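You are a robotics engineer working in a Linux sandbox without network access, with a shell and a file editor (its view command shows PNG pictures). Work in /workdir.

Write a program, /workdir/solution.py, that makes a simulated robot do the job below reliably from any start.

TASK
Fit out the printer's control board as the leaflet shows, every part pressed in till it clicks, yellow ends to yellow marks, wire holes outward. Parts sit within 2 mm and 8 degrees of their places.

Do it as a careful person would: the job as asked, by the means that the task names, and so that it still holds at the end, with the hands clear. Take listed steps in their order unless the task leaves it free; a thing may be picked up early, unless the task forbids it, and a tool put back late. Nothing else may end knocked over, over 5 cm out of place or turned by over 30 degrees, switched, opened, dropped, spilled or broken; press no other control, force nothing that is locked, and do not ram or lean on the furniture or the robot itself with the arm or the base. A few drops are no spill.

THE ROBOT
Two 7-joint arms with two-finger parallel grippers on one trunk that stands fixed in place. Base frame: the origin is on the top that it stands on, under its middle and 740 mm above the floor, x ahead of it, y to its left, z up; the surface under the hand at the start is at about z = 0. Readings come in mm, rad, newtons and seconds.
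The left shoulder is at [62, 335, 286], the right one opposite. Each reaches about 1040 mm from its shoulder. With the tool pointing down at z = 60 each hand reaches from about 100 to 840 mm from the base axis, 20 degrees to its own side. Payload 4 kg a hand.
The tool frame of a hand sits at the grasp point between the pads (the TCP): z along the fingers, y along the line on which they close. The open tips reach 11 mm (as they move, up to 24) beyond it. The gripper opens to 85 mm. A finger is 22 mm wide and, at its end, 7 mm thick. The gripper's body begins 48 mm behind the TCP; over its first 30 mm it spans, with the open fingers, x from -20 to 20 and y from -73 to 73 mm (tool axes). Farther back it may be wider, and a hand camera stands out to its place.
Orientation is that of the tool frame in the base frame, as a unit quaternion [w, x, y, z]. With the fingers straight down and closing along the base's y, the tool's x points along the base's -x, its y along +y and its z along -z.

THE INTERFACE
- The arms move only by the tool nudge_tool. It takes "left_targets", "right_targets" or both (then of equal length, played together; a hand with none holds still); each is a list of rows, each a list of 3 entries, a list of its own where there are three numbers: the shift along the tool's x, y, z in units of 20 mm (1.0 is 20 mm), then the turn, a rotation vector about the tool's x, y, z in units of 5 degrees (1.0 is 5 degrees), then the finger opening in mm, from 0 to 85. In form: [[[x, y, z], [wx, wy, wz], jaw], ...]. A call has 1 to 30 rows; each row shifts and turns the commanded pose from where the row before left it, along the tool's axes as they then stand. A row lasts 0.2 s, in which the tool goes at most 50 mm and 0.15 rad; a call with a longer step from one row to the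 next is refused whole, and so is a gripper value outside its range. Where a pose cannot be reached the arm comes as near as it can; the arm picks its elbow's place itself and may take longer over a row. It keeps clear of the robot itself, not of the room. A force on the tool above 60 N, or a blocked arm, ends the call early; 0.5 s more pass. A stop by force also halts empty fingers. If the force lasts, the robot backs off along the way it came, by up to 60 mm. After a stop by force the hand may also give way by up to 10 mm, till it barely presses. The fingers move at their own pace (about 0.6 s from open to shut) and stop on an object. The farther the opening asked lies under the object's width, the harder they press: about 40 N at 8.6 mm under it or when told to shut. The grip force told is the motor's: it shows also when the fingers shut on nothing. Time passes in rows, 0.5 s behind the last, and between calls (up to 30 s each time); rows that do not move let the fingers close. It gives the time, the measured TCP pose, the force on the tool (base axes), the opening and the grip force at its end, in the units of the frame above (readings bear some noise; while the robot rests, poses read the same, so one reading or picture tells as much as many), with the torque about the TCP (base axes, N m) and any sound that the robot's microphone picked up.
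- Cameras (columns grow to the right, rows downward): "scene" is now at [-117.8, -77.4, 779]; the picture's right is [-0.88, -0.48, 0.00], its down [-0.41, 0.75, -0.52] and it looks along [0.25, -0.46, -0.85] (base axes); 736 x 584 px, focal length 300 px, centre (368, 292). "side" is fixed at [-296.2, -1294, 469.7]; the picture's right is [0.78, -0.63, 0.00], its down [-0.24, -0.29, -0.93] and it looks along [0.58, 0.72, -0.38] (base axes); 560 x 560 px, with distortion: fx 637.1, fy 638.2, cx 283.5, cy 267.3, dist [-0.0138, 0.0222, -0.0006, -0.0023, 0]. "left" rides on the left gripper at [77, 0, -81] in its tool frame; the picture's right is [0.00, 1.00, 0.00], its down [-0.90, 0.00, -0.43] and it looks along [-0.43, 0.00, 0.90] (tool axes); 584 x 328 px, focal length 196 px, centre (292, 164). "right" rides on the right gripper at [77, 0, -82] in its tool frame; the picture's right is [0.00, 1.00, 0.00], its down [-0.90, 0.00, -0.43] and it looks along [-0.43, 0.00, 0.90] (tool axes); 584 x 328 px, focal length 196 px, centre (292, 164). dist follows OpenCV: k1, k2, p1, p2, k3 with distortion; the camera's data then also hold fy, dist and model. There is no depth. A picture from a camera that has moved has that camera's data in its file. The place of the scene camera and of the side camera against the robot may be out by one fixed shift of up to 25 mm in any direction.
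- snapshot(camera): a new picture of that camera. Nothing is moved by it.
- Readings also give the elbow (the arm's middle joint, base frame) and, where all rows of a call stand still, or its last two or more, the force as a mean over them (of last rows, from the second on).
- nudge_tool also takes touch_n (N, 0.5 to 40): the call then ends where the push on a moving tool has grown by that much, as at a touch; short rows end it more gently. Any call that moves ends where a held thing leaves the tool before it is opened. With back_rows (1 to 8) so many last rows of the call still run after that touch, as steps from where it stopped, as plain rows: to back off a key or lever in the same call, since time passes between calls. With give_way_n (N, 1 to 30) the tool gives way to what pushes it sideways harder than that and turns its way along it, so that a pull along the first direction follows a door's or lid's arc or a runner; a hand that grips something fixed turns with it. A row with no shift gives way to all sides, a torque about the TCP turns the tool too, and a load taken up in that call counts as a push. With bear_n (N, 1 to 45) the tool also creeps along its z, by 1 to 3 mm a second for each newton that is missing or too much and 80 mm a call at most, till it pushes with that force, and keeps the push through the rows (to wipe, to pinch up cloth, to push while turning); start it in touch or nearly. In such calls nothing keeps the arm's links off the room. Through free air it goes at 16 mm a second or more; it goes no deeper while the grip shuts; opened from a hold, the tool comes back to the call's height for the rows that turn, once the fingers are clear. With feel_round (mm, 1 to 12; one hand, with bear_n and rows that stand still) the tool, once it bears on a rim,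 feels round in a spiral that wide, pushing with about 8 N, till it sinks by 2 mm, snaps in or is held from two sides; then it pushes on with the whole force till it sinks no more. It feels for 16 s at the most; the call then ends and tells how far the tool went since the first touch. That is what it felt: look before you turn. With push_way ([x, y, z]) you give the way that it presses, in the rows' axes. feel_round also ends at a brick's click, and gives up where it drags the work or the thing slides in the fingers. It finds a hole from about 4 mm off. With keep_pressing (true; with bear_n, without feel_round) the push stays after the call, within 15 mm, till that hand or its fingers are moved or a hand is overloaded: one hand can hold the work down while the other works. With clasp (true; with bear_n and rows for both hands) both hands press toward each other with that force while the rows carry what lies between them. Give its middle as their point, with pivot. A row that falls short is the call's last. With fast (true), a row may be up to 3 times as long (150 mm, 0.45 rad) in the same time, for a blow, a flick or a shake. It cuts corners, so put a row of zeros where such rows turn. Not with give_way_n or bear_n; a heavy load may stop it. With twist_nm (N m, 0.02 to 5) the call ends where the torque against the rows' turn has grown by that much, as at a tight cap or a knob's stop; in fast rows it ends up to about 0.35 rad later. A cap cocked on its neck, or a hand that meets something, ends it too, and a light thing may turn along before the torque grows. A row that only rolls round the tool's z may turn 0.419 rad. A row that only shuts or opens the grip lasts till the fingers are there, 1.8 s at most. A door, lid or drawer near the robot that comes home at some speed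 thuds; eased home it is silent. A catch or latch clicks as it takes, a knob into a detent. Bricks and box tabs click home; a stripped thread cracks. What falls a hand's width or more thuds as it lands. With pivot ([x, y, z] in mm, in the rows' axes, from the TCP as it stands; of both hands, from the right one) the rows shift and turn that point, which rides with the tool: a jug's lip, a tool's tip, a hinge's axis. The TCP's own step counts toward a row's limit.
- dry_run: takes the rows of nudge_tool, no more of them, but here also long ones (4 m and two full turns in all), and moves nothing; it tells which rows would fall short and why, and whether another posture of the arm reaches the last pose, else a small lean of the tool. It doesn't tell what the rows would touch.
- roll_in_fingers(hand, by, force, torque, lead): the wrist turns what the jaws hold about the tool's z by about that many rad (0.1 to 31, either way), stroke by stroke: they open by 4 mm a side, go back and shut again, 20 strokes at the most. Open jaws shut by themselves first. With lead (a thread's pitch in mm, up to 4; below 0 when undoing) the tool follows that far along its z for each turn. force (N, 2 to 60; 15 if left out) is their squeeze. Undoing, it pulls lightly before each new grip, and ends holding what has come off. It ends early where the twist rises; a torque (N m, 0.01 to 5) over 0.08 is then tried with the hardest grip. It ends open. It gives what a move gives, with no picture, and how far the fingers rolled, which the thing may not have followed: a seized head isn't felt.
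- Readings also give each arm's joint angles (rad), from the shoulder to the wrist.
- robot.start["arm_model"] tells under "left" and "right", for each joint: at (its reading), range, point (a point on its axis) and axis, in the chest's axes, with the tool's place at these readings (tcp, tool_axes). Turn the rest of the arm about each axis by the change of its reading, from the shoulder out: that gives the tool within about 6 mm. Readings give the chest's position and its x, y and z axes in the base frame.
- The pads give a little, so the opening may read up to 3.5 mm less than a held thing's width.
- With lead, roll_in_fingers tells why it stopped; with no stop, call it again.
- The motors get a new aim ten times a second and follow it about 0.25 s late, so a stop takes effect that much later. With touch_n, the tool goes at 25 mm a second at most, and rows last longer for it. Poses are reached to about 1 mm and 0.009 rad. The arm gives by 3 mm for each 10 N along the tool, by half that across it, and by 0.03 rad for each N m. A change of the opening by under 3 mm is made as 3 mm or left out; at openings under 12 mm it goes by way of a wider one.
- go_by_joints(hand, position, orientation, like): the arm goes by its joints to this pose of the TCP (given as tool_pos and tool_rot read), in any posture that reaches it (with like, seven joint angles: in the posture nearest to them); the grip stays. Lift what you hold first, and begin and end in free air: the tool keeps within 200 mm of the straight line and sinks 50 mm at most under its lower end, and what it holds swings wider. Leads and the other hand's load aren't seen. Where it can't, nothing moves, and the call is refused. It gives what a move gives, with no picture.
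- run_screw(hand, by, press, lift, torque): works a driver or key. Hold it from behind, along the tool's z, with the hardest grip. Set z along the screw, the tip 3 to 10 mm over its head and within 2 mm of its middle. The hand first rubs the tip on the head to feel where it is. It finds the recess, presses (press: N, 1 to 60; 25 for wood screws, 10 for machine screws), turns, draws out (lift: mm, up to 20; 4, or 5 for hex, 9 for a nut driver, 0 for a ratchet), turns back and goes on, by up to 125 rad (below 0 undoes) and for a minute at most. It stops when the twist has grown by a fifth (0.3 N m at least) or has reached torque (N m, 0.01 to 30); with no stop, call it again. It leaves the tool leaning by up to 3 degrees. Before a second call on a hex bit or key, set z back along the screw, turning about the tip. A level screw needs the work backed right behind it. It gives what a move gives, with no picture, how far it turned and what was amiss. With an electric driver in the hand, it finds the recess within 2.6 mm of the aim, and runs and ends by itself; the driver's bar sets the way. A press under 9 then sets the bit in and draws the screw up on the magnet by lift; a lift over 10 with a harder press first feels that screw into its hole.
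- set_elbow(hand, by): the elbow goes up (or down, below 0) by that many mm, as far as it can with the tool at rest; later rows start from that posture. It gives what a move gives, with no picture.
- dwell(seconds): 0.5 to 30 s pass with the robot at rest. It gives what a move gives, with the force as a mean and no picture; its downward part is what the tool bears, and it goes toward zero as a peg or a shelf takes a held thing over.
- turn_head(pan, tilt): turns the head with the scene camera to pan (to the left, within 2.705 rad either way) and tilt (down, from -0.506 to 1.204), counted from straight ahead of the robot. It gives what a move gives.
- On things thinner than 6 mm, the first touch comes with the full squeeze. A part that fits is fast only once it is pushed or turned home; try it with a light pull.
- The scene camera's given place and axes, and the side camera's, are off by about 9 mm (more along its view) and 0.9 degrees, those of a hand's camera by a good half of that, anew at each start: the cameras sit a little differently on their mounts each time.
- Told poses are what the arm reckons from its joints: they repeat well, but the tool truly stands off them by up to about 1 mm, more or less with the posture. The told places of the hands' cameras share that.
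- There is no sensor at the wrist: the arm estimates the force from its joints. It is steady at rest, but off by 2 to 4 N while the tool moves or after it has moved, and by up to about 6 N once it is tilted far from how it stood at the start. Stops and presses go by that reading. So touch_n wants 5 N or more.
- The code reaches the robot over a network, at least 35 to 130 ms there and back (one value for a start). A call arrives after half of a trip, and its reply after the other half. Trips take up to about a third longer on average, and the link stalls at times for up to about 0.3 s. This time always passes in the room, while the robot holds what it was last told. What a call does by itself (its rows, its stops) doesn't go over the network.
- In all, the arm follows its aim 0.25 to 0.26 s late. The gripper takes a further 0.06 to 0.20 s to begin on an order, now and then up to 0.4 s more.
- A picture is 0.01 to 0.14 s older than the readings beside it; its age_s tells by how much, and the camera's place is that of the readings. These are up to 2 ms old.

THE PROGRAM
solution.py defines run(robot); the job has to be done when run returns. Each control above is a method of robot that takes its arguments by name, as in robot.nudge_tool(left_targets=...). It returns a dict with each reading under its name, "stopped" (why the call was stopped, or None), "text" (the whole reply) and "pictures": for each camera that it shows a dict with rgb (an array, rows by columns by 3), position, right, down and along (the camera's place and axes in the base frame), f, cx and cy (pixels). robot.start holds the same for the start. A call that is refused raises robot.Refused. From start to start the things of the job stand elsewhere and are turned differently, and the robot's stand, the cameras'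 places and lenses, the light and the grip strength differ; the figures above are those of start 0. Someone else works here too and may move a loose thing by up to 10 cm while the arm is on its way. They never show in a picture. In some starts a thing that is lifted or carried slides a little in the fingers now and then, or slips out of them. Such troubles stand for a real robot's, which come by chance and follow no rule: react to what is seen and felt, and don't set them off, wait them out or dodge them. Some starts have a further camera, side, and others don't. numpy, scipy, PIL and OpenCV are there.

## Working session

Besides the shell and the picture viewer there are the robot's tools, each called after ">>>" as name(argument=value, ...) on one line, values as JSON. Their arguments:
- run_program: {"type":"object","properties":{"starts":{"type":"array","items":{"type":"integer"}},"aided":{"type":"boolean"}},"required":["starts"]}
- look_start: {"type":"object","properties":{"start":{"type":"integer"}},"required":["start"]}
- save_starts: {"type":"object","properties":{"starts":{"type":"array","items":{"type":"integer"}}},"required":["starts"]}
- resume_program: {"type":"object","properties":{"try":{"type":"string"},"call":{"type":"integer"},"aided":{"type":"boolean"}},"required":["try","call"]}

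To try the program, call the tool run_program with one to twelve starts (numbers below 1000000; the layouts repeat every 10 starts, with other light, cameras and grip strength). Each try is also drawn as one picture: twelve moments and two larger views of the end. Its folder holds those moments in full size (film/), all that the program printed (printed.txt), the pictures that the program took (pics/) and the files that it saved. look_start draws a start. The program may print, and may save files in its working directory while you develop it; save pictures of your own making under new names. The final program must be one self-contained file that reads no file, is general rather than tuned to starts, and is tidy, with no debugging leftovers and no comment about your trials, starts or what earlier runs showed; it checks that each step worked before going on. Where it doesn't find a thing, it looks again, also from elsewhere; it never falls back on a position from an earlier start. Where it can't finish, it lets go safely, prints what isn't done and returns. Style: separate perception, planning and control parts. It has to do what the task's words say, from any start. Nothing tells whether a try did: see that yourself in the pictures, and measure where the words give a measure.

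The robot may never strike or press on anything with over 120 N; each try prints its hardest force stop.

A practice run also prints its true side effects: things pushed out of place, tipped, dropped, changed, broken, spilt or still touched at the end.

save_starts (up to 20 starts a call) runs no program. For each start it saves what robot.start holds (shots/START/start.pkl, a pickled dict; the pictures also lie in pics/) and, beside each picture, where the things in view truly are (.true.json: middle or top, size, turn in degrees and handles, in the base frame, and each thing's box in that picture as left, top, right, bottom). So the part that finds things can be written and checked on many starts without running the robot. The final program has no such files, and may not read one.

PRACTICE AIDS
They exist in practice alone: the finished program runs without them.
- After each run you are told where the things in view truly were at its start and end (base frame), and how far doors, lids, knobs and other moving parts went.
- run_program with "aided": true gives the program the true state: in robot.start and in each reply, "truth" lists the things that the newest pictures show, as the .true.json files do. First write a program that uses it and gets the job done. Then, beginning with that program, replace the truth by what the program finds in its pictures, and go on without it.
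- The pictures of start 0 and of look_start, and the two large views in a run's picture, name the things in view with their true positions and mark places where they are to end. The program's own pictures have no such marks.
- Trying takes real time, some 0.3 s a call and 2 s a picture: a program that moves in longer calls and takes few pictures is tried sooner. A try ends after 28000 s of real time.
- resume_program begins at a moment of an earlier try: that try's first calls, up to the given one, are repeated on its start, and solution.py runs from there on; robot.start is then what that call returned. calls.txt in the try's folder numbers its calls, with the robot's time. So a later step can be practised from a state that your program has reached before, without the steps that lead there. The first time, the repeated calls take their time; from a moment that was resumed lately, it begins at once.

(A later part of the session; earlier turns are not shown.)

```bash
cd /workdir && cat src/b_things.py src/c_fit.py
```

```text
def pin_rows(y, length=6.0):
    boxes = []
    for side in (-y, y):
        boxes += [Box('black', 0, side, 20.2, 2.4, 0, 2.5)]
        boxes += [Box('pins', (i - 3.5) * 2.54, side, 0.64, 0.64, -length, 0) for i in range(8)]
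    return boxes


def driver_shape(colour):
    return Shape([Box('purple', 0, 0, 20.2, 15.2, 2.5, 4.1), Box(colour, 2, 0, 12.9, 11, 4.1, 16),
                  Box('yellow', -7.7, 0, 4.2, 10, 4.1, 6.3)] + pin_rows(6.35))


def radio_shape():
    return Shape([Box('navy', 0, 0, 26, 25, 2.5, 4.1), Box('metal', 2, 0, 18, 16, 4.1, 10, bevel=0.4),
                  Box('yellow', -10.5, 0, 4, 12, 4.1, 6)] + pin_rows(11))


def fuse_shape(colour):
    boxes = [Box(colour, 0, 0, 18.5, 4.3, 0, 11, bevel=0.3), Box(colour, 0, 0, 19, 5.6, 11, 13, bevel=0.3, group='cap')]
    for side in (-1, 1):
        boxes += [Box('metal', side * 4.6, 0, 5.2, 0.7, -6.5, 0, taper=(1, 0, 1)),
                  Box('any', 0, side * 2.155, 8, 0.01, 3, 8.5, face=2 + (side > 0))]
    return Shape(boxes)


def relay_shape():
    boxes = [Box('white', 0, 0, 19, 15.6, 0, 16, bevel=0.8)]
    for side in (-1, 1):
        boxes += [Box('metal', side * 6, 0, 0.8, 6, -6, 0, taper=(0, 1, 1)),
                  Box('any', 0, side * 7.805, 13, 0.01, 6, 10, face=2 + (side > 0))]
    return Shape(boxes)


def terminal_shape(colour, poles):
    width = 5.08 * poles
    boxes = [Box(colour, 0, 0, 13.6, width + 2.1, 0, 14, bevel=0.7),
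             Box(colour, 0, 0, 6.7, width - 2, -8, 0, taper=(0.9, 0.9, 1.5), group='tongue')]
    for y in (np.arange(poles) - (poles - 1) / 2) * 5.08:
        boxes += [mark('any', 0, y, 3.6, 3.6, 14), Box('hole', -6.805, y, 0.01, 3.2, 2.9, 7.7, face=0)]
    return Shape(boxes)


def bridge_shape():
    boxes = [Box('orange', 0, 0, 32, 176.4, 28.2, 31.1, bevel=0.4)]
    for side in (-1, 1):
        boxes += [Box('orange', 0, side * 82.2, 32, 12, 0, 28.2, group=f'leg{side}'),
                  Box('black', 0, side * 40, 30, 30, 31.1, 39, group=f'fan{side}'), mark('any', 0, side * 40, 26, 26, 39)]
    return Shape(boxes)


def board_shape():
    boxes = [Box('pcb', 0.2, 0, 123.5, 191.4, -1.6, 0), Box('any', -6.4, 0, 19, 19, 0, 1), mark('any', 8, 0, 6, 32, 0)]
    for y in (-60, -30, 0, 30, 60):
        boxes += [Box('black', 35.6, y, 23.2, 17.9, 0, 8.5, group=f'driver{y}'), mark('yellow', 21.5, y, 4.3, 16.1, 0, str(y)),
                  mark('any', 16.5, y, 3.6, 18, 0), mark('any', 52, y, 7, 10, 0), Box('any', 55, y - 15, 7, 7, 0, 7)]
        boxes += [mark('hole', 35.9, y + side, 18.5, 0.95, 8.5) for side in (-6.35, 6.35)]
    boxes += [Box('black', -4.1, -70, 23.8, 26.9, 0, 8.5, group='radio'), mark('yellow', -18.5, -70, 4.3, 16, 0)]
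    boxes += [mark('hole', -4.1, -70 + side, 18.6, 0.95, 8.5) for side in (-11, 11)]
    boxes += [Box('black', -6, -30, 21.9, 17.9, 0, 8, group='relay'), mark('any', -20.5, -30, 5, 18, 0)]
    boxes += [mark('hole', -6 + side, -30, 0.95, 6.2, 8) for side in (-6, 6)]
    for y, colour in ((30, 'yellow'), (54, 'blue'), (78, 'red')):
        boxes += [Box('black', -4.1, y, 21.6, 9, 0, 8.9, group=colour), mark(colour, -20.2, y, 6.5, 15.1, 0, 'label'),
                  mark('any', -20.2, y, 3, 10, 0.01)]
        boxes += [mark('hole', -4.1 + side, y, 5.3, 0.9, 8.9) for side in (-4.6, 4.6)]
    for y, colour, width in ((-62, 'green', 13.3), (-22, 'green', 13.3), (22, 'orange', 23.4), (66, 'orange', 23.4)):
        boxes += [Box(colour, -48, y, 12, width, 0, 10, group=str(y)), mark('hole', -48, y, 7.05, width - 5.1, 10, str(y)),
                  mark('any', -58, y, 4, 22, 0)]
    for side in (-1, 1):
        boxes += [Box('black', 35.9, side * 84.1, 11.6, 6.5, 0, 9, group=f'post{side}')]
        boxes += [Box('any', x, side * 91, 6, 6, 0, 2) for x in (-58, 58)]
    return Shape(boxes)


BOARD = board_shape()
PLATE = Shape([Box('black', 0, 0, 150, 220, -25.6, -17.6)])
HOLDER = Shape([Box('pink', 0, 0, 96, 180, 0, 13), mark('any', 0, 0, 80, 166, 13)])


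@dataclass(eq=False)
class Handle:
    """A block of a part that the fingers can close on, along one of the part's axes."""
    axis: int
    low: tuple
    high: tuple

    def __post_init__(self):
        self.middle = (np.array(self.low) + self.high) / 2
        self.width = self.high[self.axis] - self.low[self.axis]


def handles(axes, half_x, half_y, z0, z1, x=0.0, y=0.0):
    return [Handle('xyz'.index(a), (x - half_x, y - half_y, z0), (x + half_x, y + half_y, z1)) for a in axes]


@dataclass(eq=False)
class Kind:
    """A sort of part. Its frame is that of its seat on the board; `travel` is how far it goes into it."""
    name: str
    shape: Shape
    colour: str
    handles: list
    travel: float
    reversible: bool = False

    def __post_init__(self):
        shape = self.shape
        self.middle, self.top = shape.outline.mean(0), shape.outline[-1, 2]
        volumes = np.prod(shape.high - shape.low, axis=1)
        self.weight_at = volumes @ (shape.low + shape.high) / 2 / volumes.sum()
        points = np.vstack([corners if hull is None else hull for corners, hull, volume
                            in zip(shape.corners, shape.hulls, volumes) if volume > 1.5])
        self.hull = points[ConvexHull(points).vertices]
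        self.rests, self.steady_rests = [], []
        for down in np.unique(ConvexHull(self.hull).equations[:, :3].round(3), axis=0):
            rest = self.set_down(pose(Rotation.align_vectors([-EZ], [down])[0].as_matrix()))
            steadiness = self._tipping_angle(rest)
            if steadiness > 6 and all(rest[2, :3] @ other[2, :3] < 0.996 for other in self.rests):
                self.rests.append(rest)
                self.steady_rests += [rest] * (steadiness > 20)

    def _tipping_angle(self, rest):
        points, weight = apply(rest, self.hull), apply(rest, self.weight_at)
        foot = cv2.convexHull(points[points[:, 2] < 0.1, :2].astype(np.float32))
        return float(np.degrees(np.arctan2(cv2.pointPolygonTest(foot, weight[:2].tolist(), True), weight[2])))

    def set_down(self, at):
        """The pose moved so that the part's middle is over the origin and it touches z = 0."""
        at = pose(at[:3, :3])
        x, y, _ = apply(at, self.middle)
        return shift(-x, -y, -apply(at, self.hull)[:, 2].min()) @ at

    def balls(self):
        """The part as a few balls, in its own frame."""
        half = self.shape.outline[-1] - self.middle
        count = int(np.ceil(half[1] / 16))
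        ys = (2 * np.arange(count) + 1 - count) * half[1] / count
        return np.array([(*(self.middle + y * EY), np.linalg.norm(half / (1, count, 1))) for y in ys])


def driver_kind(name, colour):
    return Kind(name, driver_shape(colour), colour, handles('xy', 6.45, 5.5, 4.1, 16, x=2) + handles('xy', 10.1, 7.6, 0, 4.1), 6)


def fuse_kind(name, colour):
    return Kind(name, fuse_shape(colour), colour, handles('x', 9.4, 2.15, 0, 13) + handles('y', 9.25, 2.5, 0, 13), 6.5, True)


def terminal_kind(name, colour, poles):
    return Kind(name, terminal_shape(colour, poles), colour, handles('xy', 6.8, 2.54 * poles + 1.05, 0, 14), 8)


STEPPER = driver_kind('stepper driver', 'navy')
EXTRUDER = driver_kind('extruder driver', 'gold')
FUSE_20, FUSE_15, FUSE_10 = fuse_kind('20 A fuse', 'yellow'), fuse_kind('15 A fuse', 'blue'), fuse_kind('10 A fuse', 'red')
RELAY = Kind('relay', relay_shape(), 'white', handles('xy', 9.5, 7.8, 0, 16), 6, True)
RADIO = Kind('radio module', radio_shape(), 'navy', handles('xy', 9, 8, 4.1, 10, x=2) + handles('xy', 13, 12.5, 0, 4.1), 6)
NARROW = terminal_kind('narrow terminal block', 'green', 2)
WIDE = terminal_kind('wide terminal block', 'orange', 4)
BRIDGE = Kind('fan bridge', bridge_shape(), 'orange',
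              handles('x', 16, 14, 28.2, 31.1) + handles('y', 16, 6, 0, 28, y=82.2) + handles('y', 16, 6, 0, 28, y=-82.2), 9, True)
KINDS = (STEPPER, EXTRUDER, FUSE_20, FUSE_15, FUSE_10, RELAY, RADIO, NARROW, WIDE, BRIDGE)


@dataclass(eq=False)
class Seat:
    """A place on the board, and the step of the leaflet that fills it."""
    step: int
    label: str
    kind: Kind
    place: tuple
    filled: bool = False

    @property
    def pose(self):
        return shift(self.place)


def leaflet_seats():
    seats = [Seat(2, label, STEPPER, (35.9, y, 8.5)) for label, y in (('X', 60), ('Y', 30), ('Z1', 0), ('Z2', -30))]
    seats += [Seat(2, 'E', EXTRUDER, (35.9, -60, 8.5))]
    seats += [Seat(3, label, kind, (-4.1, y, 8.9))
              for label, kind, y in (('20A', FUSE_20, 30), ('15A', FUSE_15, 54), ('10A', FUSE_10, 78))]
    seats += [Seat(4, 'RELAY', RELAY, (-6, -30, 8)), Seat(5, 'RADIO', RADIO, (-4.1, -70, 8.5))]
    seats += [Seat(6, label, kind, (-48, y, 10))
              for label, kind, y in (('FAN', NARROW, -62), ('HOT END', NARROW, -22), ('BED', WIDE, 22), ('POWER', WIDE, 66))]
    return seats + [Seat(7, 'FANS', BRIDGE, (35.9, 0, 0))]


# ======================================================================================
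# Perception: drawing shapes and fitting them to pictures
# ======================================================================================

@dataclass
class View:
    """A picture, its camera's pose and what the hand was doing."""
    rgb: np.ndarray
    camera: np.ndarray
    f: float
    centre: np.ndarray
    blur: float = 0.7
    tool: np.ndarray = None
    gap: float = 85.0
    hand: str = ''
    free: np.ndarray = None
    ground: np.ndarray = None

    def project(self, points):
        p = apply(inverse(self.camera), points)
        return self.centre + self.f * p[..., :2] / np.maximum(p[..., 2:], 1.0)

    def shows(self, points):
        """Which of the points fall on free pixels of the picture."""
        u, v = np.rint(self.project(points)).astype(int).T
        h, w = self.free.shape
        inside = (u >= 0) & (u < w) & (v >= 0) & (v < h) & (apply(inverse(self.camera), points)[:, 2] > 20)
        return inside & (self.free[v.clip(0, h - 1), u.clip(0, w - 1)] > 0)

    def rays(self, pixels):
        p = (np.asarray(pixels, float) - self.centre) / self.f
        return np.concatenate([p, np.ones_like(p[..., :1])], -1) @ self.camera[:3, :3].T

    def on_plane(self, pixels, z):
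        r = self.rays(pixels)
        return self.camera[:3, 3] + r * ((z - self.camera[2, 3]) / np.minimum(r[..., 2:], -1e-3))

    def window(self, points, margin):
        """The pixel box (left, top, right, bottom) around these points."""
        uv = self.project(points)
        size = self.rgb.shape[1::-1]
        low = np.clip(np.floor(uv.min(0)) - margin, 0, size)
        high = np.clip(np.ceil(uv.max(0)) + margin, 0, size)
        return np.r_[low, high].astype(int)


def crop(image, window):
    return image[window[1]:window[3], window[0]:window[2]]


def smooth(image, sigma):
    return cv2.GaussianBlur(image, (0, 0), sigma, borderType=cv2.BORDER_REPLICATE).reshape(image.shape)


def fill_in(image, weight, sigma):
    """Smooth estimate of the image from the pixels that carry weight."""
    stack = np.dstack([image * weight[..., None], weight]).astype(np.float32)
    small = cv2.resize(stack, None, fx=.25, fy=.25, interpolation=cv2.INTER_AREA)
    wide = cv2.resize(smooth(small, sigma), stack.shape[1::-1])
    stack = smooth(stack, sigma) + 0.01 * wide + 1e-6 * stack.mean((0, 1))
    return stack[..., :3] / np.maximum(stack[..., 3:], 1e-12)


def draw(view, window, bodies, fine=1):
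    """Paints (shape, pose) bodies in order; gives face numbers per pixel and a table of the faces.

    A table row holds the body, the face's shade group, its material and its plane of inverse depth.
    """
    ids = np.zeros(((window[3] - window[1]) * fine, (window[2] - window[0]) * fine), np.uint16)
    table = [(-1, 0, -1, 0, 0, 0)]
    origin = (view.centre - window[:2] + 0.5) * fine - 0.5
    for body, (shape, at) in enumerate(bodies):
        seen = inverse(view.camera) @ at
        eye = inverse(seen)[:3, 3]
        corners = apply(seen, shape.corners)
        uv = origin + view.f * fine * corners[..., :2] / np.maximum(corners[..., 2:], 1.0)
        shown = (corners[..., 2].min(1) > 5) & (uv.max(1) > 0).all(1) & (uv.min(1) < ids.shape[::-1]).all(1)
        uv = (uv * 16).astype(np.float32)
        height = np.stack([eye - shape.low, eye - shape.high], -1).reshape(-1, 6)
        facing = (height * (-1, 1, -1, 1, -1, 1) > 0.01) & shape.has_face
        for box in shape.back_to_front(eye):
            if not shown[box]:
                continue
            hull = None
            if shape.hulls[box] is not None:
                p = apply(seen, shape.hulls[box])
                hull = cv2.convexHull(((origin + view.f * fine * p[:, :2] / p[:, 2:]) * 16).astype(np.float32))
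            for face in np.flatnonzero(facing[box]):
                polygon = uv[box, FACE_CORNERS[face]]
                if hull is not None:
                    polygon = cv2.intersectConvexConvex(polygon, hull)[1]
                    if polygon is None:
                        continue
                cv2.fillConvexPoly(ids, np.rint(polygon).astype(np.int32), len(table), cv2.LINE_8, 4)
                table.append((body, 1 + 1000 * body + 6 * shape.group[box] + face, shape.material[box],
                              *(-seen[:3, face // 2] / height[box, face])))
    return ids, np.array(table)


class Comparison:
    """A drawing of bodies, coloured to match a window of a picture, and what is left over."""

    def __init__(self, view, window, bodies, soften=0.0, fine=3, true_colours=False):
        self.view, self.window, self.bodies = view, window, bodies
        self.sigma = float(np.hypot(view.blur, soften))
        image = np.ascontiguousarray(crop(view.rgb, window))
        self.image = smooth(image, soften) if soften else image
        ids, self.table = draw(view, window, bodies, fine)
        self.ids = ids[fine // 2::fine, fine // 2::fine]
        _, first, label = np.unique(self.table[:, 1], return_index=True, return_inverse=True)
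        self.materials = self.table[first, 2].astype(int)
        h, w, k = *image.shape[:2], len(first)
        cell = (np.arange(h * fine)[:, None] // fine * w + np.arange(w * fine) // fine) * k
        cover = np.bincount((cell + label[ids]).ravel(), minlength=h * w * k).astype(np.float32)
        self.cover = smooth(cover.reshape(h, w, k), self.sigma) / fine ** 2
        self.trust = np.clip(1 - 4 * self.cover[..., self.materials == MATERIAL['any']].sum(-1), 0, 1)
        if view.free is not None:
            self.trust = self.trust * crop(view.free, window)
        self._colour(true_colours)

    def _colour(self, true_colours):
        """Flat colours for the faces; smooth ones for the background and the circuit board."""
        self.drawn = np.zeros_like(self.image)
        flat = (self.materials >= 0) & (self.materials != MATERIAL['pcb'])
        for ground in (self.materials < 0, self.materials == MATERIAL['pcb']):
            if ground.any():
                share = self.cover[..., ground].sum(-1)
                pure = np.clip(share * 25 - 24, 0, 1) * self.trust
                if self.view.ground is not None and ground[0]:
                    pure = pure * crop(self.view.ground, self.window)
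                self.drawn += share[..., None] * fill_in(self.image, pure + 1e-9, 2 + self.sigma)
        a = self.cover[..., flat].reshape(-1, flat.sum())
        rows = np.flatnonzero(a.sum(1) > 0.02)
        rest = (self.image - self.drawn).reshape(-1, 3)[rows]
        usual = COLOURS[self.materials[flat]] * 0.8
        weight = self.trust.ravel()[rows]
        colours = usual
        for _ in range(2):
            aw = a[rows].T * weight
            colours = np.linalg.solve(aw @ a[rows] + 0.3 * np.eye(len(usual)), aw @ rest + 0.3 * usual)
            weight = self.trust.ravel()[rows] / (1 + ((rest - a[rows] @ colours) ** 2).sum(1) / 0.5 ** 2)
        if true_colours:
            colours = nearest_shade(colours, self.materials[flat])
        self.colours = dict(zip(np.flatnonzero(flat), colours))
        self.drawn += (a @ colours.astype(np.float32)).reshape(self.image.shape)
        self.left = self.image - self.drawn
        self.error = (self.left ** 2).sum(-1)

    def cost(self, scale=0.3):
        return float((np.log1p(self.error / scale ** 2) * self.trust).sum())

    def normal_equations(self, body, scale=0.25):
        """For a small motion of one body, in its own frame."""
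        h, w = self.ids.shape
        u, v = np.meshgrid((np.arange(w) + self.window[0] - self.view.centre[0]) / self.view.f,
                           (np.arange(h) + self.window[1] - self.view.centre[1]) / self.view.f)
        plane = (self.table[:, 3:] * (self.table[:, :1] == body))[self.ids]
        near = (plane[..., 0] * u + plane[..., 1] * v + plane[..., 2]).astype(np.float32)
        near = cv2.dilate(near, np.ones((2 * int(1.5 * self.sigma + 1) + 1,) * 2, np.uint8))
        du, dv = (cv2.Sobel(self.drawn, cv2.CV_32F, i, 1 - i, ksize=1) / 2 for i in (1, 0))
        use = (near > 0) & ((du ** 2 + dv ** 2).sum(-1) > (0.03 / self.sigma) ** 2) & (self.trust > 0)
        u, v, near, du, dv = u[use], v[use], near[use], du[use], dv[use]
        to_body = inverse(self.bodies[body][1]) @ self.view.camera
        points = apply(to_body, np.c_[u, v, np.ones_like(u)] / near[:, None])
        slope = np.stack([du, dv, -du * u[:, None] - dv * v[:, None]], -1)
        slope = -(self.view.f * near)[:, None, None] * slope @ to_body[:3, :3].T
        jacobian = np.concatenate([slope, np.cross(points[:, None], slope)], -1).reshape(-1, 6)
        weight = np.repeat(self.trust[use] / (scale ** 2 + self.error[use]), 3) / max(1.0, self.sigma ** 2)
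        weighted = jacobian.T * weight
        return weighted @ jacobian, weighted @ self.left[use].ravel()


def fit_pose(shape, start, views, softens, prior=None, scenery=None, windows=None, **options):
    """Refines a shape's pose in the views. prior(pose) gives an offset and its stiffness.

    Returns the pose, its information matrix (in the shape's frame) and the last comparisons.
    """
    at = start
    for soften in softens:
        for _ in range(4):
            info, pull, seen = np.zeros((6, 6)), np.zeros(6), []
            for i, view in enumerate(views):
                window = windows[i] if windows else view.window(apply(at, shape.outline), int(7 + 3 * soften))
                if min(window[2:] - window[:2]) < 8:
                    continue
                bodies = (scenery[i] if scenery else []) + [(shape, at)]
                seen.append(Comparison(view, window, bodies, soften, 2 if soften > 1 else 3, **options))
                h, g = seen[-1].normal_equations(len(bodies) - 1)
                info, pull = info + h, pull + g
            stiffness = np.diag([1e-2] * 3 + [1.0] * 3)
            if prior:
                offset, held = prior(at)
                stiffness, pull = stiffness + held, pull - held @ offset
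            step = np.linalg.solve(info + stiffness, pull)
            size = np.linalg.norm(step[:3]) + shape.radius * np.linalg.norm(step[3:])
            at = at @ twist(step * min(1, (3 + 3 * soften) / (size + 1e-9)))
            if size < 0.06 + 0.3 * soften:
                break
    return at, info, seen


def held_near(anchor, mm, degrees):
    """A prior that holds a pose near `anchor`, by so much along and about the base's axes."""
    spread = np.r_[np.broadcast_to(mm, 3), np.radians(np.broadcast_to(degrees, 3))]

    def prior(at):
        axes = np.kron(np.eye(2), at[:3, :3])
        return -untwist(inverse(at) @ anchor), axes.T @ np.diag(spread ** -2.0) @ axes
    return prior
```

```bash
cd /workdir && cat src/d_camera.py src/e_scene.py src/e_things.py
```

```text
CAMERA_MOUNT = shift(77, 0, -81.5) @ turn(EY, -25.5) @ turn(EZ, 90)
OPEN_ZONE = (-40, 330)


def tip_reach(gap):
    """How far the finger tips stand beyond the TCP; they swing on links of 57.5 mm."""
    return np.sqrt(57.5 ** 2 - (gap / 2 - 5.7) ** 2) - 33.0


def gripper_blocks(gap):
    """Convex blocks, in the tool frame, that cover the gripper as its camera sees it. The pads come first."""
    y, z = gap / 2, tip_reach(gap)

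    def prism(x, *outline):
        return np.array([(side * x, *corner) for side in (-1, 1) for corner in outline])
    finger = [prism(11, (y, z), (y + 7, z), (y + 7, z - 38), (y, z - 38)),
              prism(7.5, (y + 6, z - 3), (y + 10, z - 4), (y + 14, z - 25), (y + 19, z - 42), (y + 6, z - 52)),
              prism(13.5, (y + 2, z - 41), (y + 8, z - 34), (y + 28, z - 44), (y + 33, z - 50), (y + 4, z - 57)),
              prism(19.5, (y + 1, z - 44), (y + 8, z - 38), (y + 15, z - 45), (20, -84), (6, -80)),
              prism(8, (y + 21, z - 47), (y + 33, z - 45), (74 + y / 20, -72), (58, -95), (20, -80))]
    return [block * (1, side, 1) for block in finger for side in (1, -1)] + [prism(30, (-38, -62), (38, -62), (38, -90), (-38, -90))]


def clear_of_gripper(view, margin):
    """Mask of the pixels that the gripper leaves free."""
    hidden = np.zeros(view.rgb.shape[:2], np.uint8)
    for block in gripper_blocks(view.gap):
        cv2.fillConvexPoly(hidden, cv2.convexHull(np.rint(view.project(apply(view.tool, block))).astype(np.int32)), 1)
    return 1 - cv2.dilate(hidden, np.ones((2 * margin + 1,) * 2, np.uint8)).astype(np.float32)


def in_open_zone(view):
    """Mask of the pixels that look at the strip before the robot where no furniture stands."""
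    h, w = view.rgb.shape[:2]
    x = view.on_plane(np.dstack(np.meshgrid(np.arange(w), np.arange(h))), 0)[..., 0]
    return (x > OPEN_ZONE[0]) & (x < OPEN_ZONE[1])


def hide_balls(view, balls):
    """Takes what the balls cover out of the view's free pixels."""
    seen = apply(inverse(view.camera), balls[:, :3])
    for (u, v), at, radius in zip(view.project(balls[:, :3]), seen, balls[:, 3]):
        if at[2] > 1.2 * radius and np.linalg.norm(at[:2]) < 2.5 * at[2]:
            cv2.circle(view.free, (int(u), int(v)), int(view.f * radius * np.linalg.norm(at) / at[2] ** 2), 0, -1)


class HandCamera:
    """What has been found out about a hand's camera."""

    def __init__(self, hand):
        self.hand, self.mount, self.blur, self.grey = hand, CAMERA_MOUNT.copy(), 0.7, np.full(3, 105.0)

    def view(self, picture, tool, gap, robot_balls):
        """The picture with its colours taken against the bench top's grey."""
        view = View(np.float32(picture['rgb']), tool @ self.mount, picture['f'],
                    np.array([picture['cx'], picture['cy']]) - 0.5, self.blur, tool, gap, self.hand)
        view.free = clear_of_gripper(view, 3)
        hide_balls(view, robot_balls)
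        top = view.rgb[(view.free > 0) & in_open_zone(view) & (np.ptp(view.rgb, axis=-1) < 0.2 * view.rgb.max(-1))]
        if len(top) > 8000:
            self.grey = np.median(top, axis=0)
        view.rgb /= np.float32(self.grey)
        return view

    def revised(self, view):
        return replace(view, camera=view.tool @ self.mount, blur=self.blur)

    def aimed(self, target, distance, azimuth, lean, ray=12.0):
        """Tool pose that has the target so far from the camera, `ray` degrees off the tool's z."""
        tool = tool_pointing(azimuth, lean)
        spot = self.mount[:3, 3] + distance * turn(EY, -ray)[:3, 2]
        return shift(target - apply(tool, spot)) @ tool


# ======================================================================================
# Perception: the bench top, the furniture, the holders and the board
# ======================================================================================

STEP = 4.0
XS, YS = np.arange(-100, 640, STEP), np.arange(-1100, 1100, STEP)
GRID = np.dstack([*np.meshgrid(XS, YS), np.zeros((len(YS), len(XS)))])
BOARD_HEIGHT, FURNITURE_TOP = 25.6, 275.0


def from_above(view, mask, z=0.0):
    """A mask laid onto the level plane at height z; zero where the picture doesn't show that plane."""
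    points = GRID + z * EZ
    pixels = view.project(points).astype(np.float32)
    pixels[apply(inverse(view.camera), points)[..., 2] < 20] = -9
    return cv2.remap((mask * view.free).astype(np.float32), pixels, None, cv2.INTER_LINEAR)


def votes(views, test, z):
    """For each cell of the plane, the share of the views of it in which its colour passes the test."""
    passed = sum(from_above(view, test(view.rgb), z) for view in views)
    return passed / (sum(from_above(view, 1, z) for view in views) + 0.1)


def cover(view, outlines, margin=0):
    """Mask of what convex things, given by their corners, cover in the picture."""
    mask = np.zeros(view.rgb.shape[:2], np.uint8)
    for corners in outlines:
        if apply(inverse(view.camera), corners)[:, 2].max() > 5:
            cv2.fillConvexPoly(mask, cv2.convexHull(np.rint(view.project(corners).clip(-3e4, 3e4)).astype(np.int32)), 1)
    return grown(mask, margin)


def grown(mask, margin):
    return cv2.dilate(mask.astype(np.uint8), np.ones((2 * margin + 1,) * 2, np.uint8)) > 0


def opened(mask, size):
    return ndimage.binary_opening(mask, np.ones((size, size), bool))


def colourfulness(rgb):
    return np.ptp(rgb, axis=-1) / (rgb.mean(-1) + 0.25)


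def is_board_green(rgb):
    return (rgb[..., 1] > 1.3 * rgb[..., 0]) & (rgb[..., 1] > 1.1 * rgb[..., 2])


def is_pink(rgb):
    r, g, b = np.moveaxis(rgb, -1, 0)
    return (r > 1.3 * g) & (r < 2.3 * g) & (b > 1.03 * g) & (r > 1.12 * b)


def is_white(rgb):
    return (rgb.min(-1) > 1.3) & (rgb[..., 2] < 1.1 * rgb[..., 0])


def bare_top(view):
    """Mask of the bare bench top: the even grey that runs on from the open zone before the robot."""
    soft = smooth(view.rgb, 1.0)
    level = np.log(soft + 0.1)
    slope = np.hypot(cv2.Sobel(level, cv2.CV_32F, 1, 0), cv2.Sobel(level, cv2.CV_32F, 0, 1)).max(-1) / 8
    grey = (colourfulness(soft) < 0.18) & (view.free > 0)
    if not grey.any():
        return grey
    even = grey & (slope < max(0.018, 2.6 * np.median(slope[grey])))
    count, labels = cv2.connectedComponents(opened(even, 3).astype(np.uint8), connectivity=4)
    keep = np.bincount(labels[in_open_zone(view)], minlength=count) > 300
    keep[0] = False
    return grown(keep[labels], 1) & grey


def board_outline(views, yaws):
    """Where the circuit board's green lies best in the views, as a pose that may be off by half a turn."""
    green, white = votes(views, is_board_green, BOARD_HEIGHT), votes(views, is_white, BOARD_HEIGHT)
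    around = np.dstack([*np.meshgrid(*[np.arange(-38, 39) * STEP] * 2), np.zeros((77, 77))])
    best = (-np.inf, None)
    for yaw in yaws:
        beyond = (np.abs(apply(turn(EZ, -yaw), around)) - BOARD.high[0])[..., :2].max(-1)
        inside, ring = ((m / m.sum()).astype(np.float32) for m in (beyond < 0, (beyond > 0) & (beyond < 24)))
        score = cv2.filter2D(green, -1, inside - ring) - cv2.filter2D(white, -1, ring)
        cell = np.unravel_index(score.argmax(), score.shape)
        best = max(best, (score[cell], shift(GRID[cell] + BOARD_HEIGHT * EZ) @ turn(EZ, yaw)), key=lambda b: b[0])
    return best[1] if best[0] > 0.25 else None


def find_board(views):
    """The board's pose from far views of the whole bench, or None."""
    outline = board_outline(views, range(0, 180, 4))
    if outline is None:
        return None
    view = max(views, key=lambda v: (v.shows(apply(outline, BOARD.outline)).sum(), -np.linalg.norm((v.camera - outline)[:3, 3])))
    outline = board_outline([view], [np.degrees(untwist(outline)[5])]) if len(views) > 1 else outline
    fits = [fit_pose(BOARD, at, [view], [2, 1, 0.5], held_near(at, 8, (1, 1, 4)), true_colours=True)
            for at in (outline, outline @ turn(EZ, 180))]
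    return min(fits, key=lambda fit: fit[2][0].cost() / fit[2][0].trust.sum())[0]


def calibrate(views, board, board_doubt):
    """From views of the board by one hand: its camera's mount, the board's pose and the camera's blur."""
    seen = []
    for view in views:
        start = board_outline([view], [np.degrees(untwist(board)[5])])
        if start is None or apart(start, board)[0] > 45:
            start = board
        at, info, _ = fit_pose(BOARD, start, [view], [3, 1.5, 0.7, 0], held_near(start, 15, (1, 1, 2)))
        spread = np.linalg.inv(info / 4 + 1e-6 * np.eye(6)) + np.diag([0.3] * 3 + [0.002] * 3) ** 2
        seen.append((view, at, np.linalg.cholesky(np.linalg.inv(spread)).T))
    level = shift(*board[:2, 3], BOARD_HEIGHT) @ turn(EZ, np.degrees(untwist(board)[5]))
    doubts = np.r_[8, 8, 8, 0.01, 0.01, 0.01, board_doubt, board_doubt, 0.6, 0.003, 0.003, board_doubt / 150]

    def misfit(x):
        mount, at = CAMERA_MOUNT @ twist(x[:6]), level @ twist(x[6:])
        return np.concatenate([x / doubts] + [weight @ untwist(inverse(view.tool @ mount @ inverse(view.camera) @ fit) @ at)
                                              for view, fit, weight in seen])
    x = least_squares(misfit, np.zeros(12), x_scale=doubts, loss='soft_l1', f_scale=3).x

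    def blur_cost(blur):
        return sum(Comparison(replace(view, blur=blur), view.window(apply(at, BOARD.outline), 4), [(BOARD, at)]).cost()
                   for view, at, _ in seen[:2])
    return CAMERA_MOUNT @ twist(x[:6]), level @ twist(x[6:]), min((0.45, 0.6, 0.8, 1.0, 1.25, 1.6), key=blur_cost)


def find_holders(views):
    """Poses of the pink parts holders."""
    pink = opened(votes(views, is_pink, HOLDER.high[0, 2]) > 0.55, 3)
    count, labels, stats, _ = cv2.connectedComponentsWithStats(grown(pink, 1).astype(np.uint8))
    holders = []
    for label in range(1, count):
        if stats[label, cv2.CC_STAT_AREA] * STEP ** 2 > 8000:
            (x, y), (w, h), angle = cv2.minAreaRect(GRID[(labels == label) & pink][:, :2].astype(np.float32))
            at = shift(x, y, 0) @ turn(EZ, angle + 90 * (w > h))
            near = [view for view in views if view.shows(apply(at, HOLDER.outline)).sum() >= 3]
            holders.append(fit_pose(HOLDER, at, near, [3, 1.5, 0.7], held_near(at, (8, 8, 0.3), (0.1, 0.1, 5)))[0])
    return holders


class TopMap:
    """Which cells of the bench top have been seen bare, and where furniture stands on the rest."""

    def __init__(self):
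        self.bare, self.white, self.low = np.zeros((3, *GRID.shape[:2]), bool)

    def add(self, view, bare):
        self.bare |= from_above(view, bare) > 0.9
        self.white |= from_above(view, is_white(view.rgb)) > 0.5

    def spots(self):
        """Points with bare top all round them."""
        return GRID[::6, ::6][(~grown(~self.bare, 6) & (GRID[..., 0] > 20) & (GRID[..., 0] < 460))[::6, ::6]][:, :2]

    def furniture(self, low_things):
        """Upright blocks, and slopes for white sheets that lean back, on all that is not bare or known to be low."""
        unknown = ~self.bare & (GRID[..., 0] > OPEN_ZONE[1] - 40)
        unknown[unknown] = low_things.clearance(np.c_[GRID[unknown], np.zeros(unknown.sum())] + (0, 0, 4, 0)) > 6
        unknown[:, -9:] = True
        first = opened(unknown, 9).argmax(1)
        front = XS[first]
        white = np.take_along_axis(self.white, np.minimum(first[:, None] + np.arange(1, 6), len(XS) - 1), 1).mean(1) > 0.3
        labels, count = ndimage.label(ndimage.median_filter(white, 21))
        upright, solids = np.ones(len(YS), bool), Solids()
        for rows in (np.flatnonzero(labels == label + 1) for label in range(count)):
            foot = self._foot_line(YS[rows], front[rows]) if len(rows) * STEP > 280 else None
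            if foot:
                at, half = foot
                upright[rows] = False
                solids += Solids.block((0, -half, 0), (160, half, 320), at @ turn(EY, 30))
                solids += Solids.block((150, -half, 0), (320, half, FURNITURE_TOP), at)
        start = 0
        for row in range(1, len(YS) + 1):
            if row == len(YS) or upright[row] != upright[start] or np.ptp(front[start:row + 1]) > 2 * STEP:
                if upright[start]:
                    solids += Solids.block((front[start:row].min() - 8, YS[start] - STEP, 0), (900, YS[row - 1] + STEP, FURNITURE_TOP))
                start = row
        return solids

    @staticmethod
    def _foot_line(ys, xs):
        slope, offset = theilslopes(xs, ys)[:2]
        on_line = np.abs(xs - offset - slope * ys) < 8
        if on_line.mean() < 0.6:
            return None
        first, last = ys[on_line][[0, -1]]
        middle = (first + last) / 2
        return shift(offset + slope * middle, middle, 0) @ turn(EZ, -np.degrees(np.arctan(slope))), (last - first) / 2 + 14


# ======================================================================================
# Perception: the parts
# ======================================================================================

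HUE_LIMITS = (12, 36, 70, 175, 246, 325)
RED, ORANGE, YELLOW, GREEN, BLUE, PURPLE, WHITE = range(7)
USUAL_HUES = {
    STEPPER: [(0, 15, 8, 0, 62, 12, 3), (0, 6, 3, 0, 13, 75, 3)],
    EXTRUDER: [(1, 36, 56, 0, 0, 6, 1), (0, 12, 10, 0, 2, 73, 3)],
    FUSE_20: [(0, 3, 92, 0, 0, 0, 5)], FUSE_15: [(0, 0, 0, 0, 90, 0, 10)], FUSE_10: [(88, 2, 0, 0, 0, 0, 10)],
    RELAY: [(0, 1, 1, 0, 1, 0, 97)], RADIO: [(0, 5, 15, 0, 42, 1, 37), (0, 10, 10, 0, 70, 1, 9)],
    NARROW: [(0, 0, 0, 97, 0, 0, 3)], WIDE: [(2, 96, 0, 0, 0, 0, 2)], BRIDGE: [(2, 97, 0, 0, 0, 0, 1)],
}
LONGEST_SMALL_PART = 75.0


@dataclass
class Blob:
    """A coloured patch in a view: its pixels, the box round it on the bench and its share of each hue."""
    view: View
    pixels: np.ndarray
    pose: np.ndarray
    size: np.ndarray
    hues: np.ndarray
    whole: bool

    def likeness(self, kind):
        """From 0 to 1."""
        if (kind is BRIDGE) != (self.size[1] > LONGEST_SMALL_PART) and (self.whole or kind is not BRIDGE):
            return 0.0
        return max(np.sqrt(self.hues * usual / 100).sum() for usual in USUAL_HUES[kind])


def hue_classes(view, bare):
    """For each pixel its hue; -1 for grey and for the holders' pink."""
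    soft = smooth(view.rgb, 0.6)
    angle = cv2.cvtColor(soft, cv2.COLOR_RGB2HSV)[..., 0]
    hue = np.digitize(angle, HUE_LIMITS) % 6
    hue[(angle > 312) & (angle < 354) & (soft[..., 0] < 2.5 * soft[..., 1])] = -1
    top = fill_in(soft, bare + np.float32(1e-4), 10).mean(-1)
    white = soft.min(-1) > 1.3 * np.maximum(top, 0.75)
    return np.where(colourfulness(soft) > 0.27, hue, np.where(white, WHITE, -1))


def find_blobs(view, bare, board, holders, hidden):
    """Patches of the size of a part that lie amid the bare top, the holders and the board."""
    hue = hue_classes(view, bare)
    on_holder = cover(view, [apply(at, HOLDER.outline) for at in holders], 3)
    on_board = cover(view, apply(board, BOARD.corners), 2)
    hue[on_holder & (hue == RED) & (view.rgb[..., 0] < np.maximum(2.5 * view.rgb[..., 1], 0.7))] = -1
    hue[grown(on_board, 3) & (hue == GREEN) & (view.rgb[..., 1] < 1.0)] = -1
    usable = (view.free > 0) & ~on_board & ~hidden
    coloured = opened((hue >= 0) & usable, 2)
    fans = grown(opened(hue == ORANGE, 4), int(17 * view.f / view.camera[2, 3])) & (view.rgb.max(-1) < 0.5) & usable
    ground = bare | on_holder | on_board | cover(view, apply(board, PLATE.corners))
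    cut = grown(np.pad(view.free[1:-1, 1:-1], 1) == 0, 1)
    count, labels, stats, _ = cv2.connectedComponentsWithStats(grown(coloured | fans, 1).astype(np.uint8))
    blobs = []
    for label in range(1, count):
        x, y, w, h, _ = stats[label]
        window = np.array([max(x - 12, 0), max(y - 12, 0), x + w + 12, y + h + 12])
        patch = crop(labels, window) == label
        pixels = np.argwhere(patch & crop(coloured, window))[:, ::-1] + window[:2]
        ring = grown(patch, 10) & ~grown(patch, 4) & (crop(view.free, window) > 0)
        if len(pixels) < 12 or crop(ground, window)[ring].sum() <= 0.45 * ring.sum():
            continue
        (x, y), size, angle = cv2.minAreaRect(view.on_plane(pixels, 9)[:, :2].astype(np.float32))
        hues = np.bincount(hue[pixels[:, 1], pixels[:, 0]], minlength=7) / len(pixels)
        if min(size) > 3.5 and 9 < max(size) < (260 if hues[ORANGE] > 0.7 else LONGEST_SMALL_PART):
            blobs.append(Blob(view, pixels, shift(x, y, 9) @ turn(EZ, angle + 90 * (size[0] > size[1])), np.sort(size), hues,
                              not cut[pixels[:, 1], pixels[:, 0]].any()))
    return blobs


def crossing(blobs):
    """Where the lines of sight to the blobs meet, kept near the bench top."""
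    matrix, vector = np.diag([1e-4, 1e-4, 0.03]), np.diag([1e-4, 1e-4, 0.03]) @ blobs[0].pose[:3, 3]
    for blob in blobs:
        eye = blob.view.camera[:3, 3]
        way = unit(blob.pose[:3, 3] - eye)
        across = (np.eye(3) - np.outer(way, way)) * (1 if blob.whole else 0.05)
        matrix, vector = matrix + across, vector + across @ eye
    return np.linalg.solve(matrix, vector)


class Patch:
    """A window of a view round a part, with how much better each material suits a pixel than the ground."""

    def __init__(self, view, outline):
        self.view, self.window = view, view.window(outline, 5)
        image, free = crop(view.rgb, self.window), crop(view.free, self.window)
        ground = fill_in(image, crop(view.ground, self.window) * free + np.float32(1e-6), 3)

        def misfit(expected):
            return np.log1p(((image - expected) ** 2).sum(-1) / 0.3 ** 2) * free
        self.empty = misfit(ground)
        gains = np.array([self.empty - misfit(nearest_shade(image, m)) - 0.1 for m in MATERIAL.values()], np.float32)
        gains[MATERIAL['any']] = gains[1:].max(0) / 2
        self.gains = np.pad(gains, ((0, 0), (1, 1), (1, 1)))

    def scores(self, shape, at, offsets):
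        """How well the shape suits the window at a pose, moved by each of the offsets."""
        ids, table = draw(self.view, self.window, [(shape, at)])
        rows, columns = np.nonzero(ids)
        du, dv = np.rint(self.view.project(at[:3, 3] + offsets) - self.view.project(at[:3, 3])).astype(int).T[..., None]
        h, w = self.gains.shape[1:]
        return self.gains[table[ids[rows, columns], 2].astype(int), (rows + dv + 1).clip(0, h - 1), (columns + du + 1).clip(0, w - 1)].sum(1)


@dataclass
class Reading:
    """A part's kind and pose as read from views, the share of the picture's misfit that it explains, and its cost."""
    kind: Kind
    pose: np.ndarray
    explained: float
    cost: float


def with_ground(view, centre, radius):
    """The view with a mask of the pixels that may show what a part lies on."""
    soft = smooth(view.rgb, 0.6)
    pink = (soft[..., 0] > soft[..., 2]) & (soft[..., 2] > soft[..., 1]) & (soft[..., 0] < 2.5 * soft[..., 1])
    usual = np.median(crop(soft, view.window(centre + 1.6 * radius * (2 * CORNER_BITS - 1), 3)).mean(-1))
    odd = ((colourfulness(soft) > 0.27) & ~pink) | (soft.min(-1) > 1.35 * max(usual, 0.75))
    margin = int(3 * view.f / np.linalg.norm(view.camera[:3, 3] - centre) + view.blur)
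    return replace(view, ground=np.float32(~grown(opened(odd, 2), margin)))


def same_pose(kind, a, b, mm=5, degrees=25):
    gaps = [apart(a @ shift(kind.middle), b @ turn(EZ, half) @ shift(kind.middle)) for half in (0, 180)[:1 + kind.reversible]]
    return any(gap[0] < mm and gap[1] < degrees for gap in gaps)


def about_middle(kind, at, mm, degrees):
    """A prior like held_near that counts the shift at the part's middle."""
    to_middle = shift(kind.middle)
    inner, carry = held_near(at @ to_middle, mm, degrees), np.eye(6)
    carry[:3, 3:] = np.cross(kind.middle, np.eye(3))

    def prior(now):
        offset, stiffness = inner(now @ to_middle)
        return np.linalg.solve(carry, offset), carry.T @ stiffness @ carry
    return prior


def read_part(kind, at, patches, softens, prior):
    views, windows = [p.view for p in patches], [p.window for p in patches]
    at, _, seen = fit_pose(kind.shape, at, views, softens, prior, windows=windows, true_colours=True)
    cost = sum(c.cost() + (p.empty * (1 - c.trust)).sum() * 0.3 for c, p in zip(seen, patches))
    near = [c.cover[..., c.materials >= 0].sum(-1) > 0.02 for c in seen]
    left = sum((np.log1p(c.error / 0.3 ** 2) * c.trust)[mask].sum() for c, mask in zip(seen, near))
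    before = sum((p.empty * c.trust)[mask].sum() for c, p, mask in zip(seen, patches, near))
    return Reading(kind, at, 1 - left / (before + 5), cost)


def resting(kind, at, levels):
    """The pose laid flat on one of the levels, if it nearly rests there."""
    rest = max(kind.rests, key=lambda r: r[2, :3] @ at[2, :3])
    if rest[2, :3] @ at[2, :3] < np.cos(np.radians(9)):
        return None
    flat = pose(Rotation.align_vectors([EZ], [at[:3, :3] @ rest[2, :3]])[0].as_matrix() @ at[:3, :3])
    middle, flat = apply(at, kind.middle), kind.set_down(flat)
    height = middle[2] - apply(flat, kind.middle)[2]
    level = min(levels, key=lambda z: abs(z - height))
    return shift(middle[0], middle[1], level) @ flat if abs(level - height) < 3.5 else None


def guesses(kind, centre, blob, leaning):
    """Poses in which a part may lie at a place."""
    yaws = range(0, 360, 15)
    if kind is BRIDGE:
        across = np.degrees(untwist(blob.pose)[5])
        return [shift(*centre[:2], 0) @ turn(EZ, across + off - np.degrees(np.arctan2(-rest[0, 1], rest[1, 1]))) @ rest
                for rest in kind.rests if abs(rest[2, 1]) < 0.2 for off in (-12, -6, 0, 6, 12, 168, 174, 180, 186, 192)]
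    poses = [turn(EZ, yaw) @ rest for rest in kind.rests for yaw in yaws[:12 if kind.reversible and abs(rest[2, 2]) > 0.9 else 24]]
    if leaning:
        poses += [kind.set_down(pose(rot)) for rot in Rotation.random(700, random_state=1).as_matrix()]
    return [shift(*centre[:2], leaning * max(0, centre[2] - apply(at, kind.middle)[2])) @ at for at in poses]


def recognise(blobs, kinds, levels, leaning):
    """Readings of the part that the blobs show from several sides, the best first."""
    centre, widest = crossing(blobs), max(blobs, key=lambda blob: (blob.whole, -blob.size[1]))
    half = np.r_[widest.size / 2 + 22, 26] if kinds == [BRIDGE] else np.array([1, 1, 0.8]) * max(19, widest.size[1] / 2 + 4)
    reach = 18 if kinds == [BRIDGE] else 4.5 + max(0, widest.size[1] - 30) / 2
    outline = apply(shift(centre) @ pose(widest.pose[:3, :3]), half * (2 * CORNER_BITS - 1))
    patches = [Patch(with_ground(blob.view, centre, half[1]), outline) for blob in blobs]
    steps = np.linspace(-reach, reach, 7 if reach < 7 else 11)
    offsets = np.array([(x, y, 0) for x in steps for y in steps])
    rough = []
    for kind in kinds:
        for at in guesses(kind, centre, widest, leaning):
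            scores = sum(patch.scores(kind.shape, at, offsets) for patch in patches[:3])
            rough.append((scores.max(), kind, shift(offsets[scores.argmax()]) @ at))
    readings, tried = [], []
    for _, kind, at in sorted(rough, key=lambda guess: -guess[0]):
        if not any(kind is other and same_pose(kind, at, start, 8, 24) for other, start in tried):
            tried.append((kind, at))
            readings.append(read_part(kind, at, patches, [1.8, 0.9], about_middle(kind, at, (6, 6, 4), 12)))
            if len(tried) == 7 + 5 * leaning:
                break
    best = min(readings, key=lambda reading: reading.cost)
    turned = [best.pose @ shift(best.kind.middle) @ turn(EZ, a) @ shift(-best.kind.middle) for a in (180, 90, 270)]
    for at in turned[best.kind.reversible:3 if best.kind in (NARROW, RADIO, RELAY) else 1]:
        readings.append(read_part(best.kind, at, patches, [1.5, 0.9], about_middle(best.kind, at, 3, 6)))
    final = []
    for reading in sorted(readings, key=lambda r: r.cost):
        if len(final) < 3 and not any(r.kind is reading.kind and same_pose(r.kind, r.pose, reading.pose) for r in final):
            final.append(polish(reading, patches, levels, leaning))
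    return sorted(final, key=lambda reading: reading.cost)


def polish(reading, patches, levels, leaning):
    """The reading fitted finely: flat on a level if that suits the pictures about as well."""
    kind = reading.kind
    free = read_part(kind, reading.pose, patches, [0.5, 0], about_middle(kind, reading.pose, 4, 8))
    flat = resting(kind, free.pose, levels)
    if flat is not None:
        flat = read_part(kind, flat, patches, [0.5, 0], about_middle(kind, flat, (4, 4, 0.3), (0.2, 0.2, 8)))
        if not leaning or flat.cost < 1.12 * free.cost:
            return flat
    return replace(free, cost=free.cost * (1.03 if leaning else 1.2))


def confirm(kind, at, view):
    """The reading of a part from one near view, close to where it was found before."""
    centre = apply(at, kind.middle)
    patch = Patch(with_ground(view, centre, kind.shape.radius), apply(at, kind.shape.outline + 3 * (2 * CORNER_BITS - 1)))
    return read_part(kind, at, [patch], [1.5, 0.6, 0], about_middle(kind, at, (1, 1, 0.3), (0.2, 0.2, 1.5)))
```

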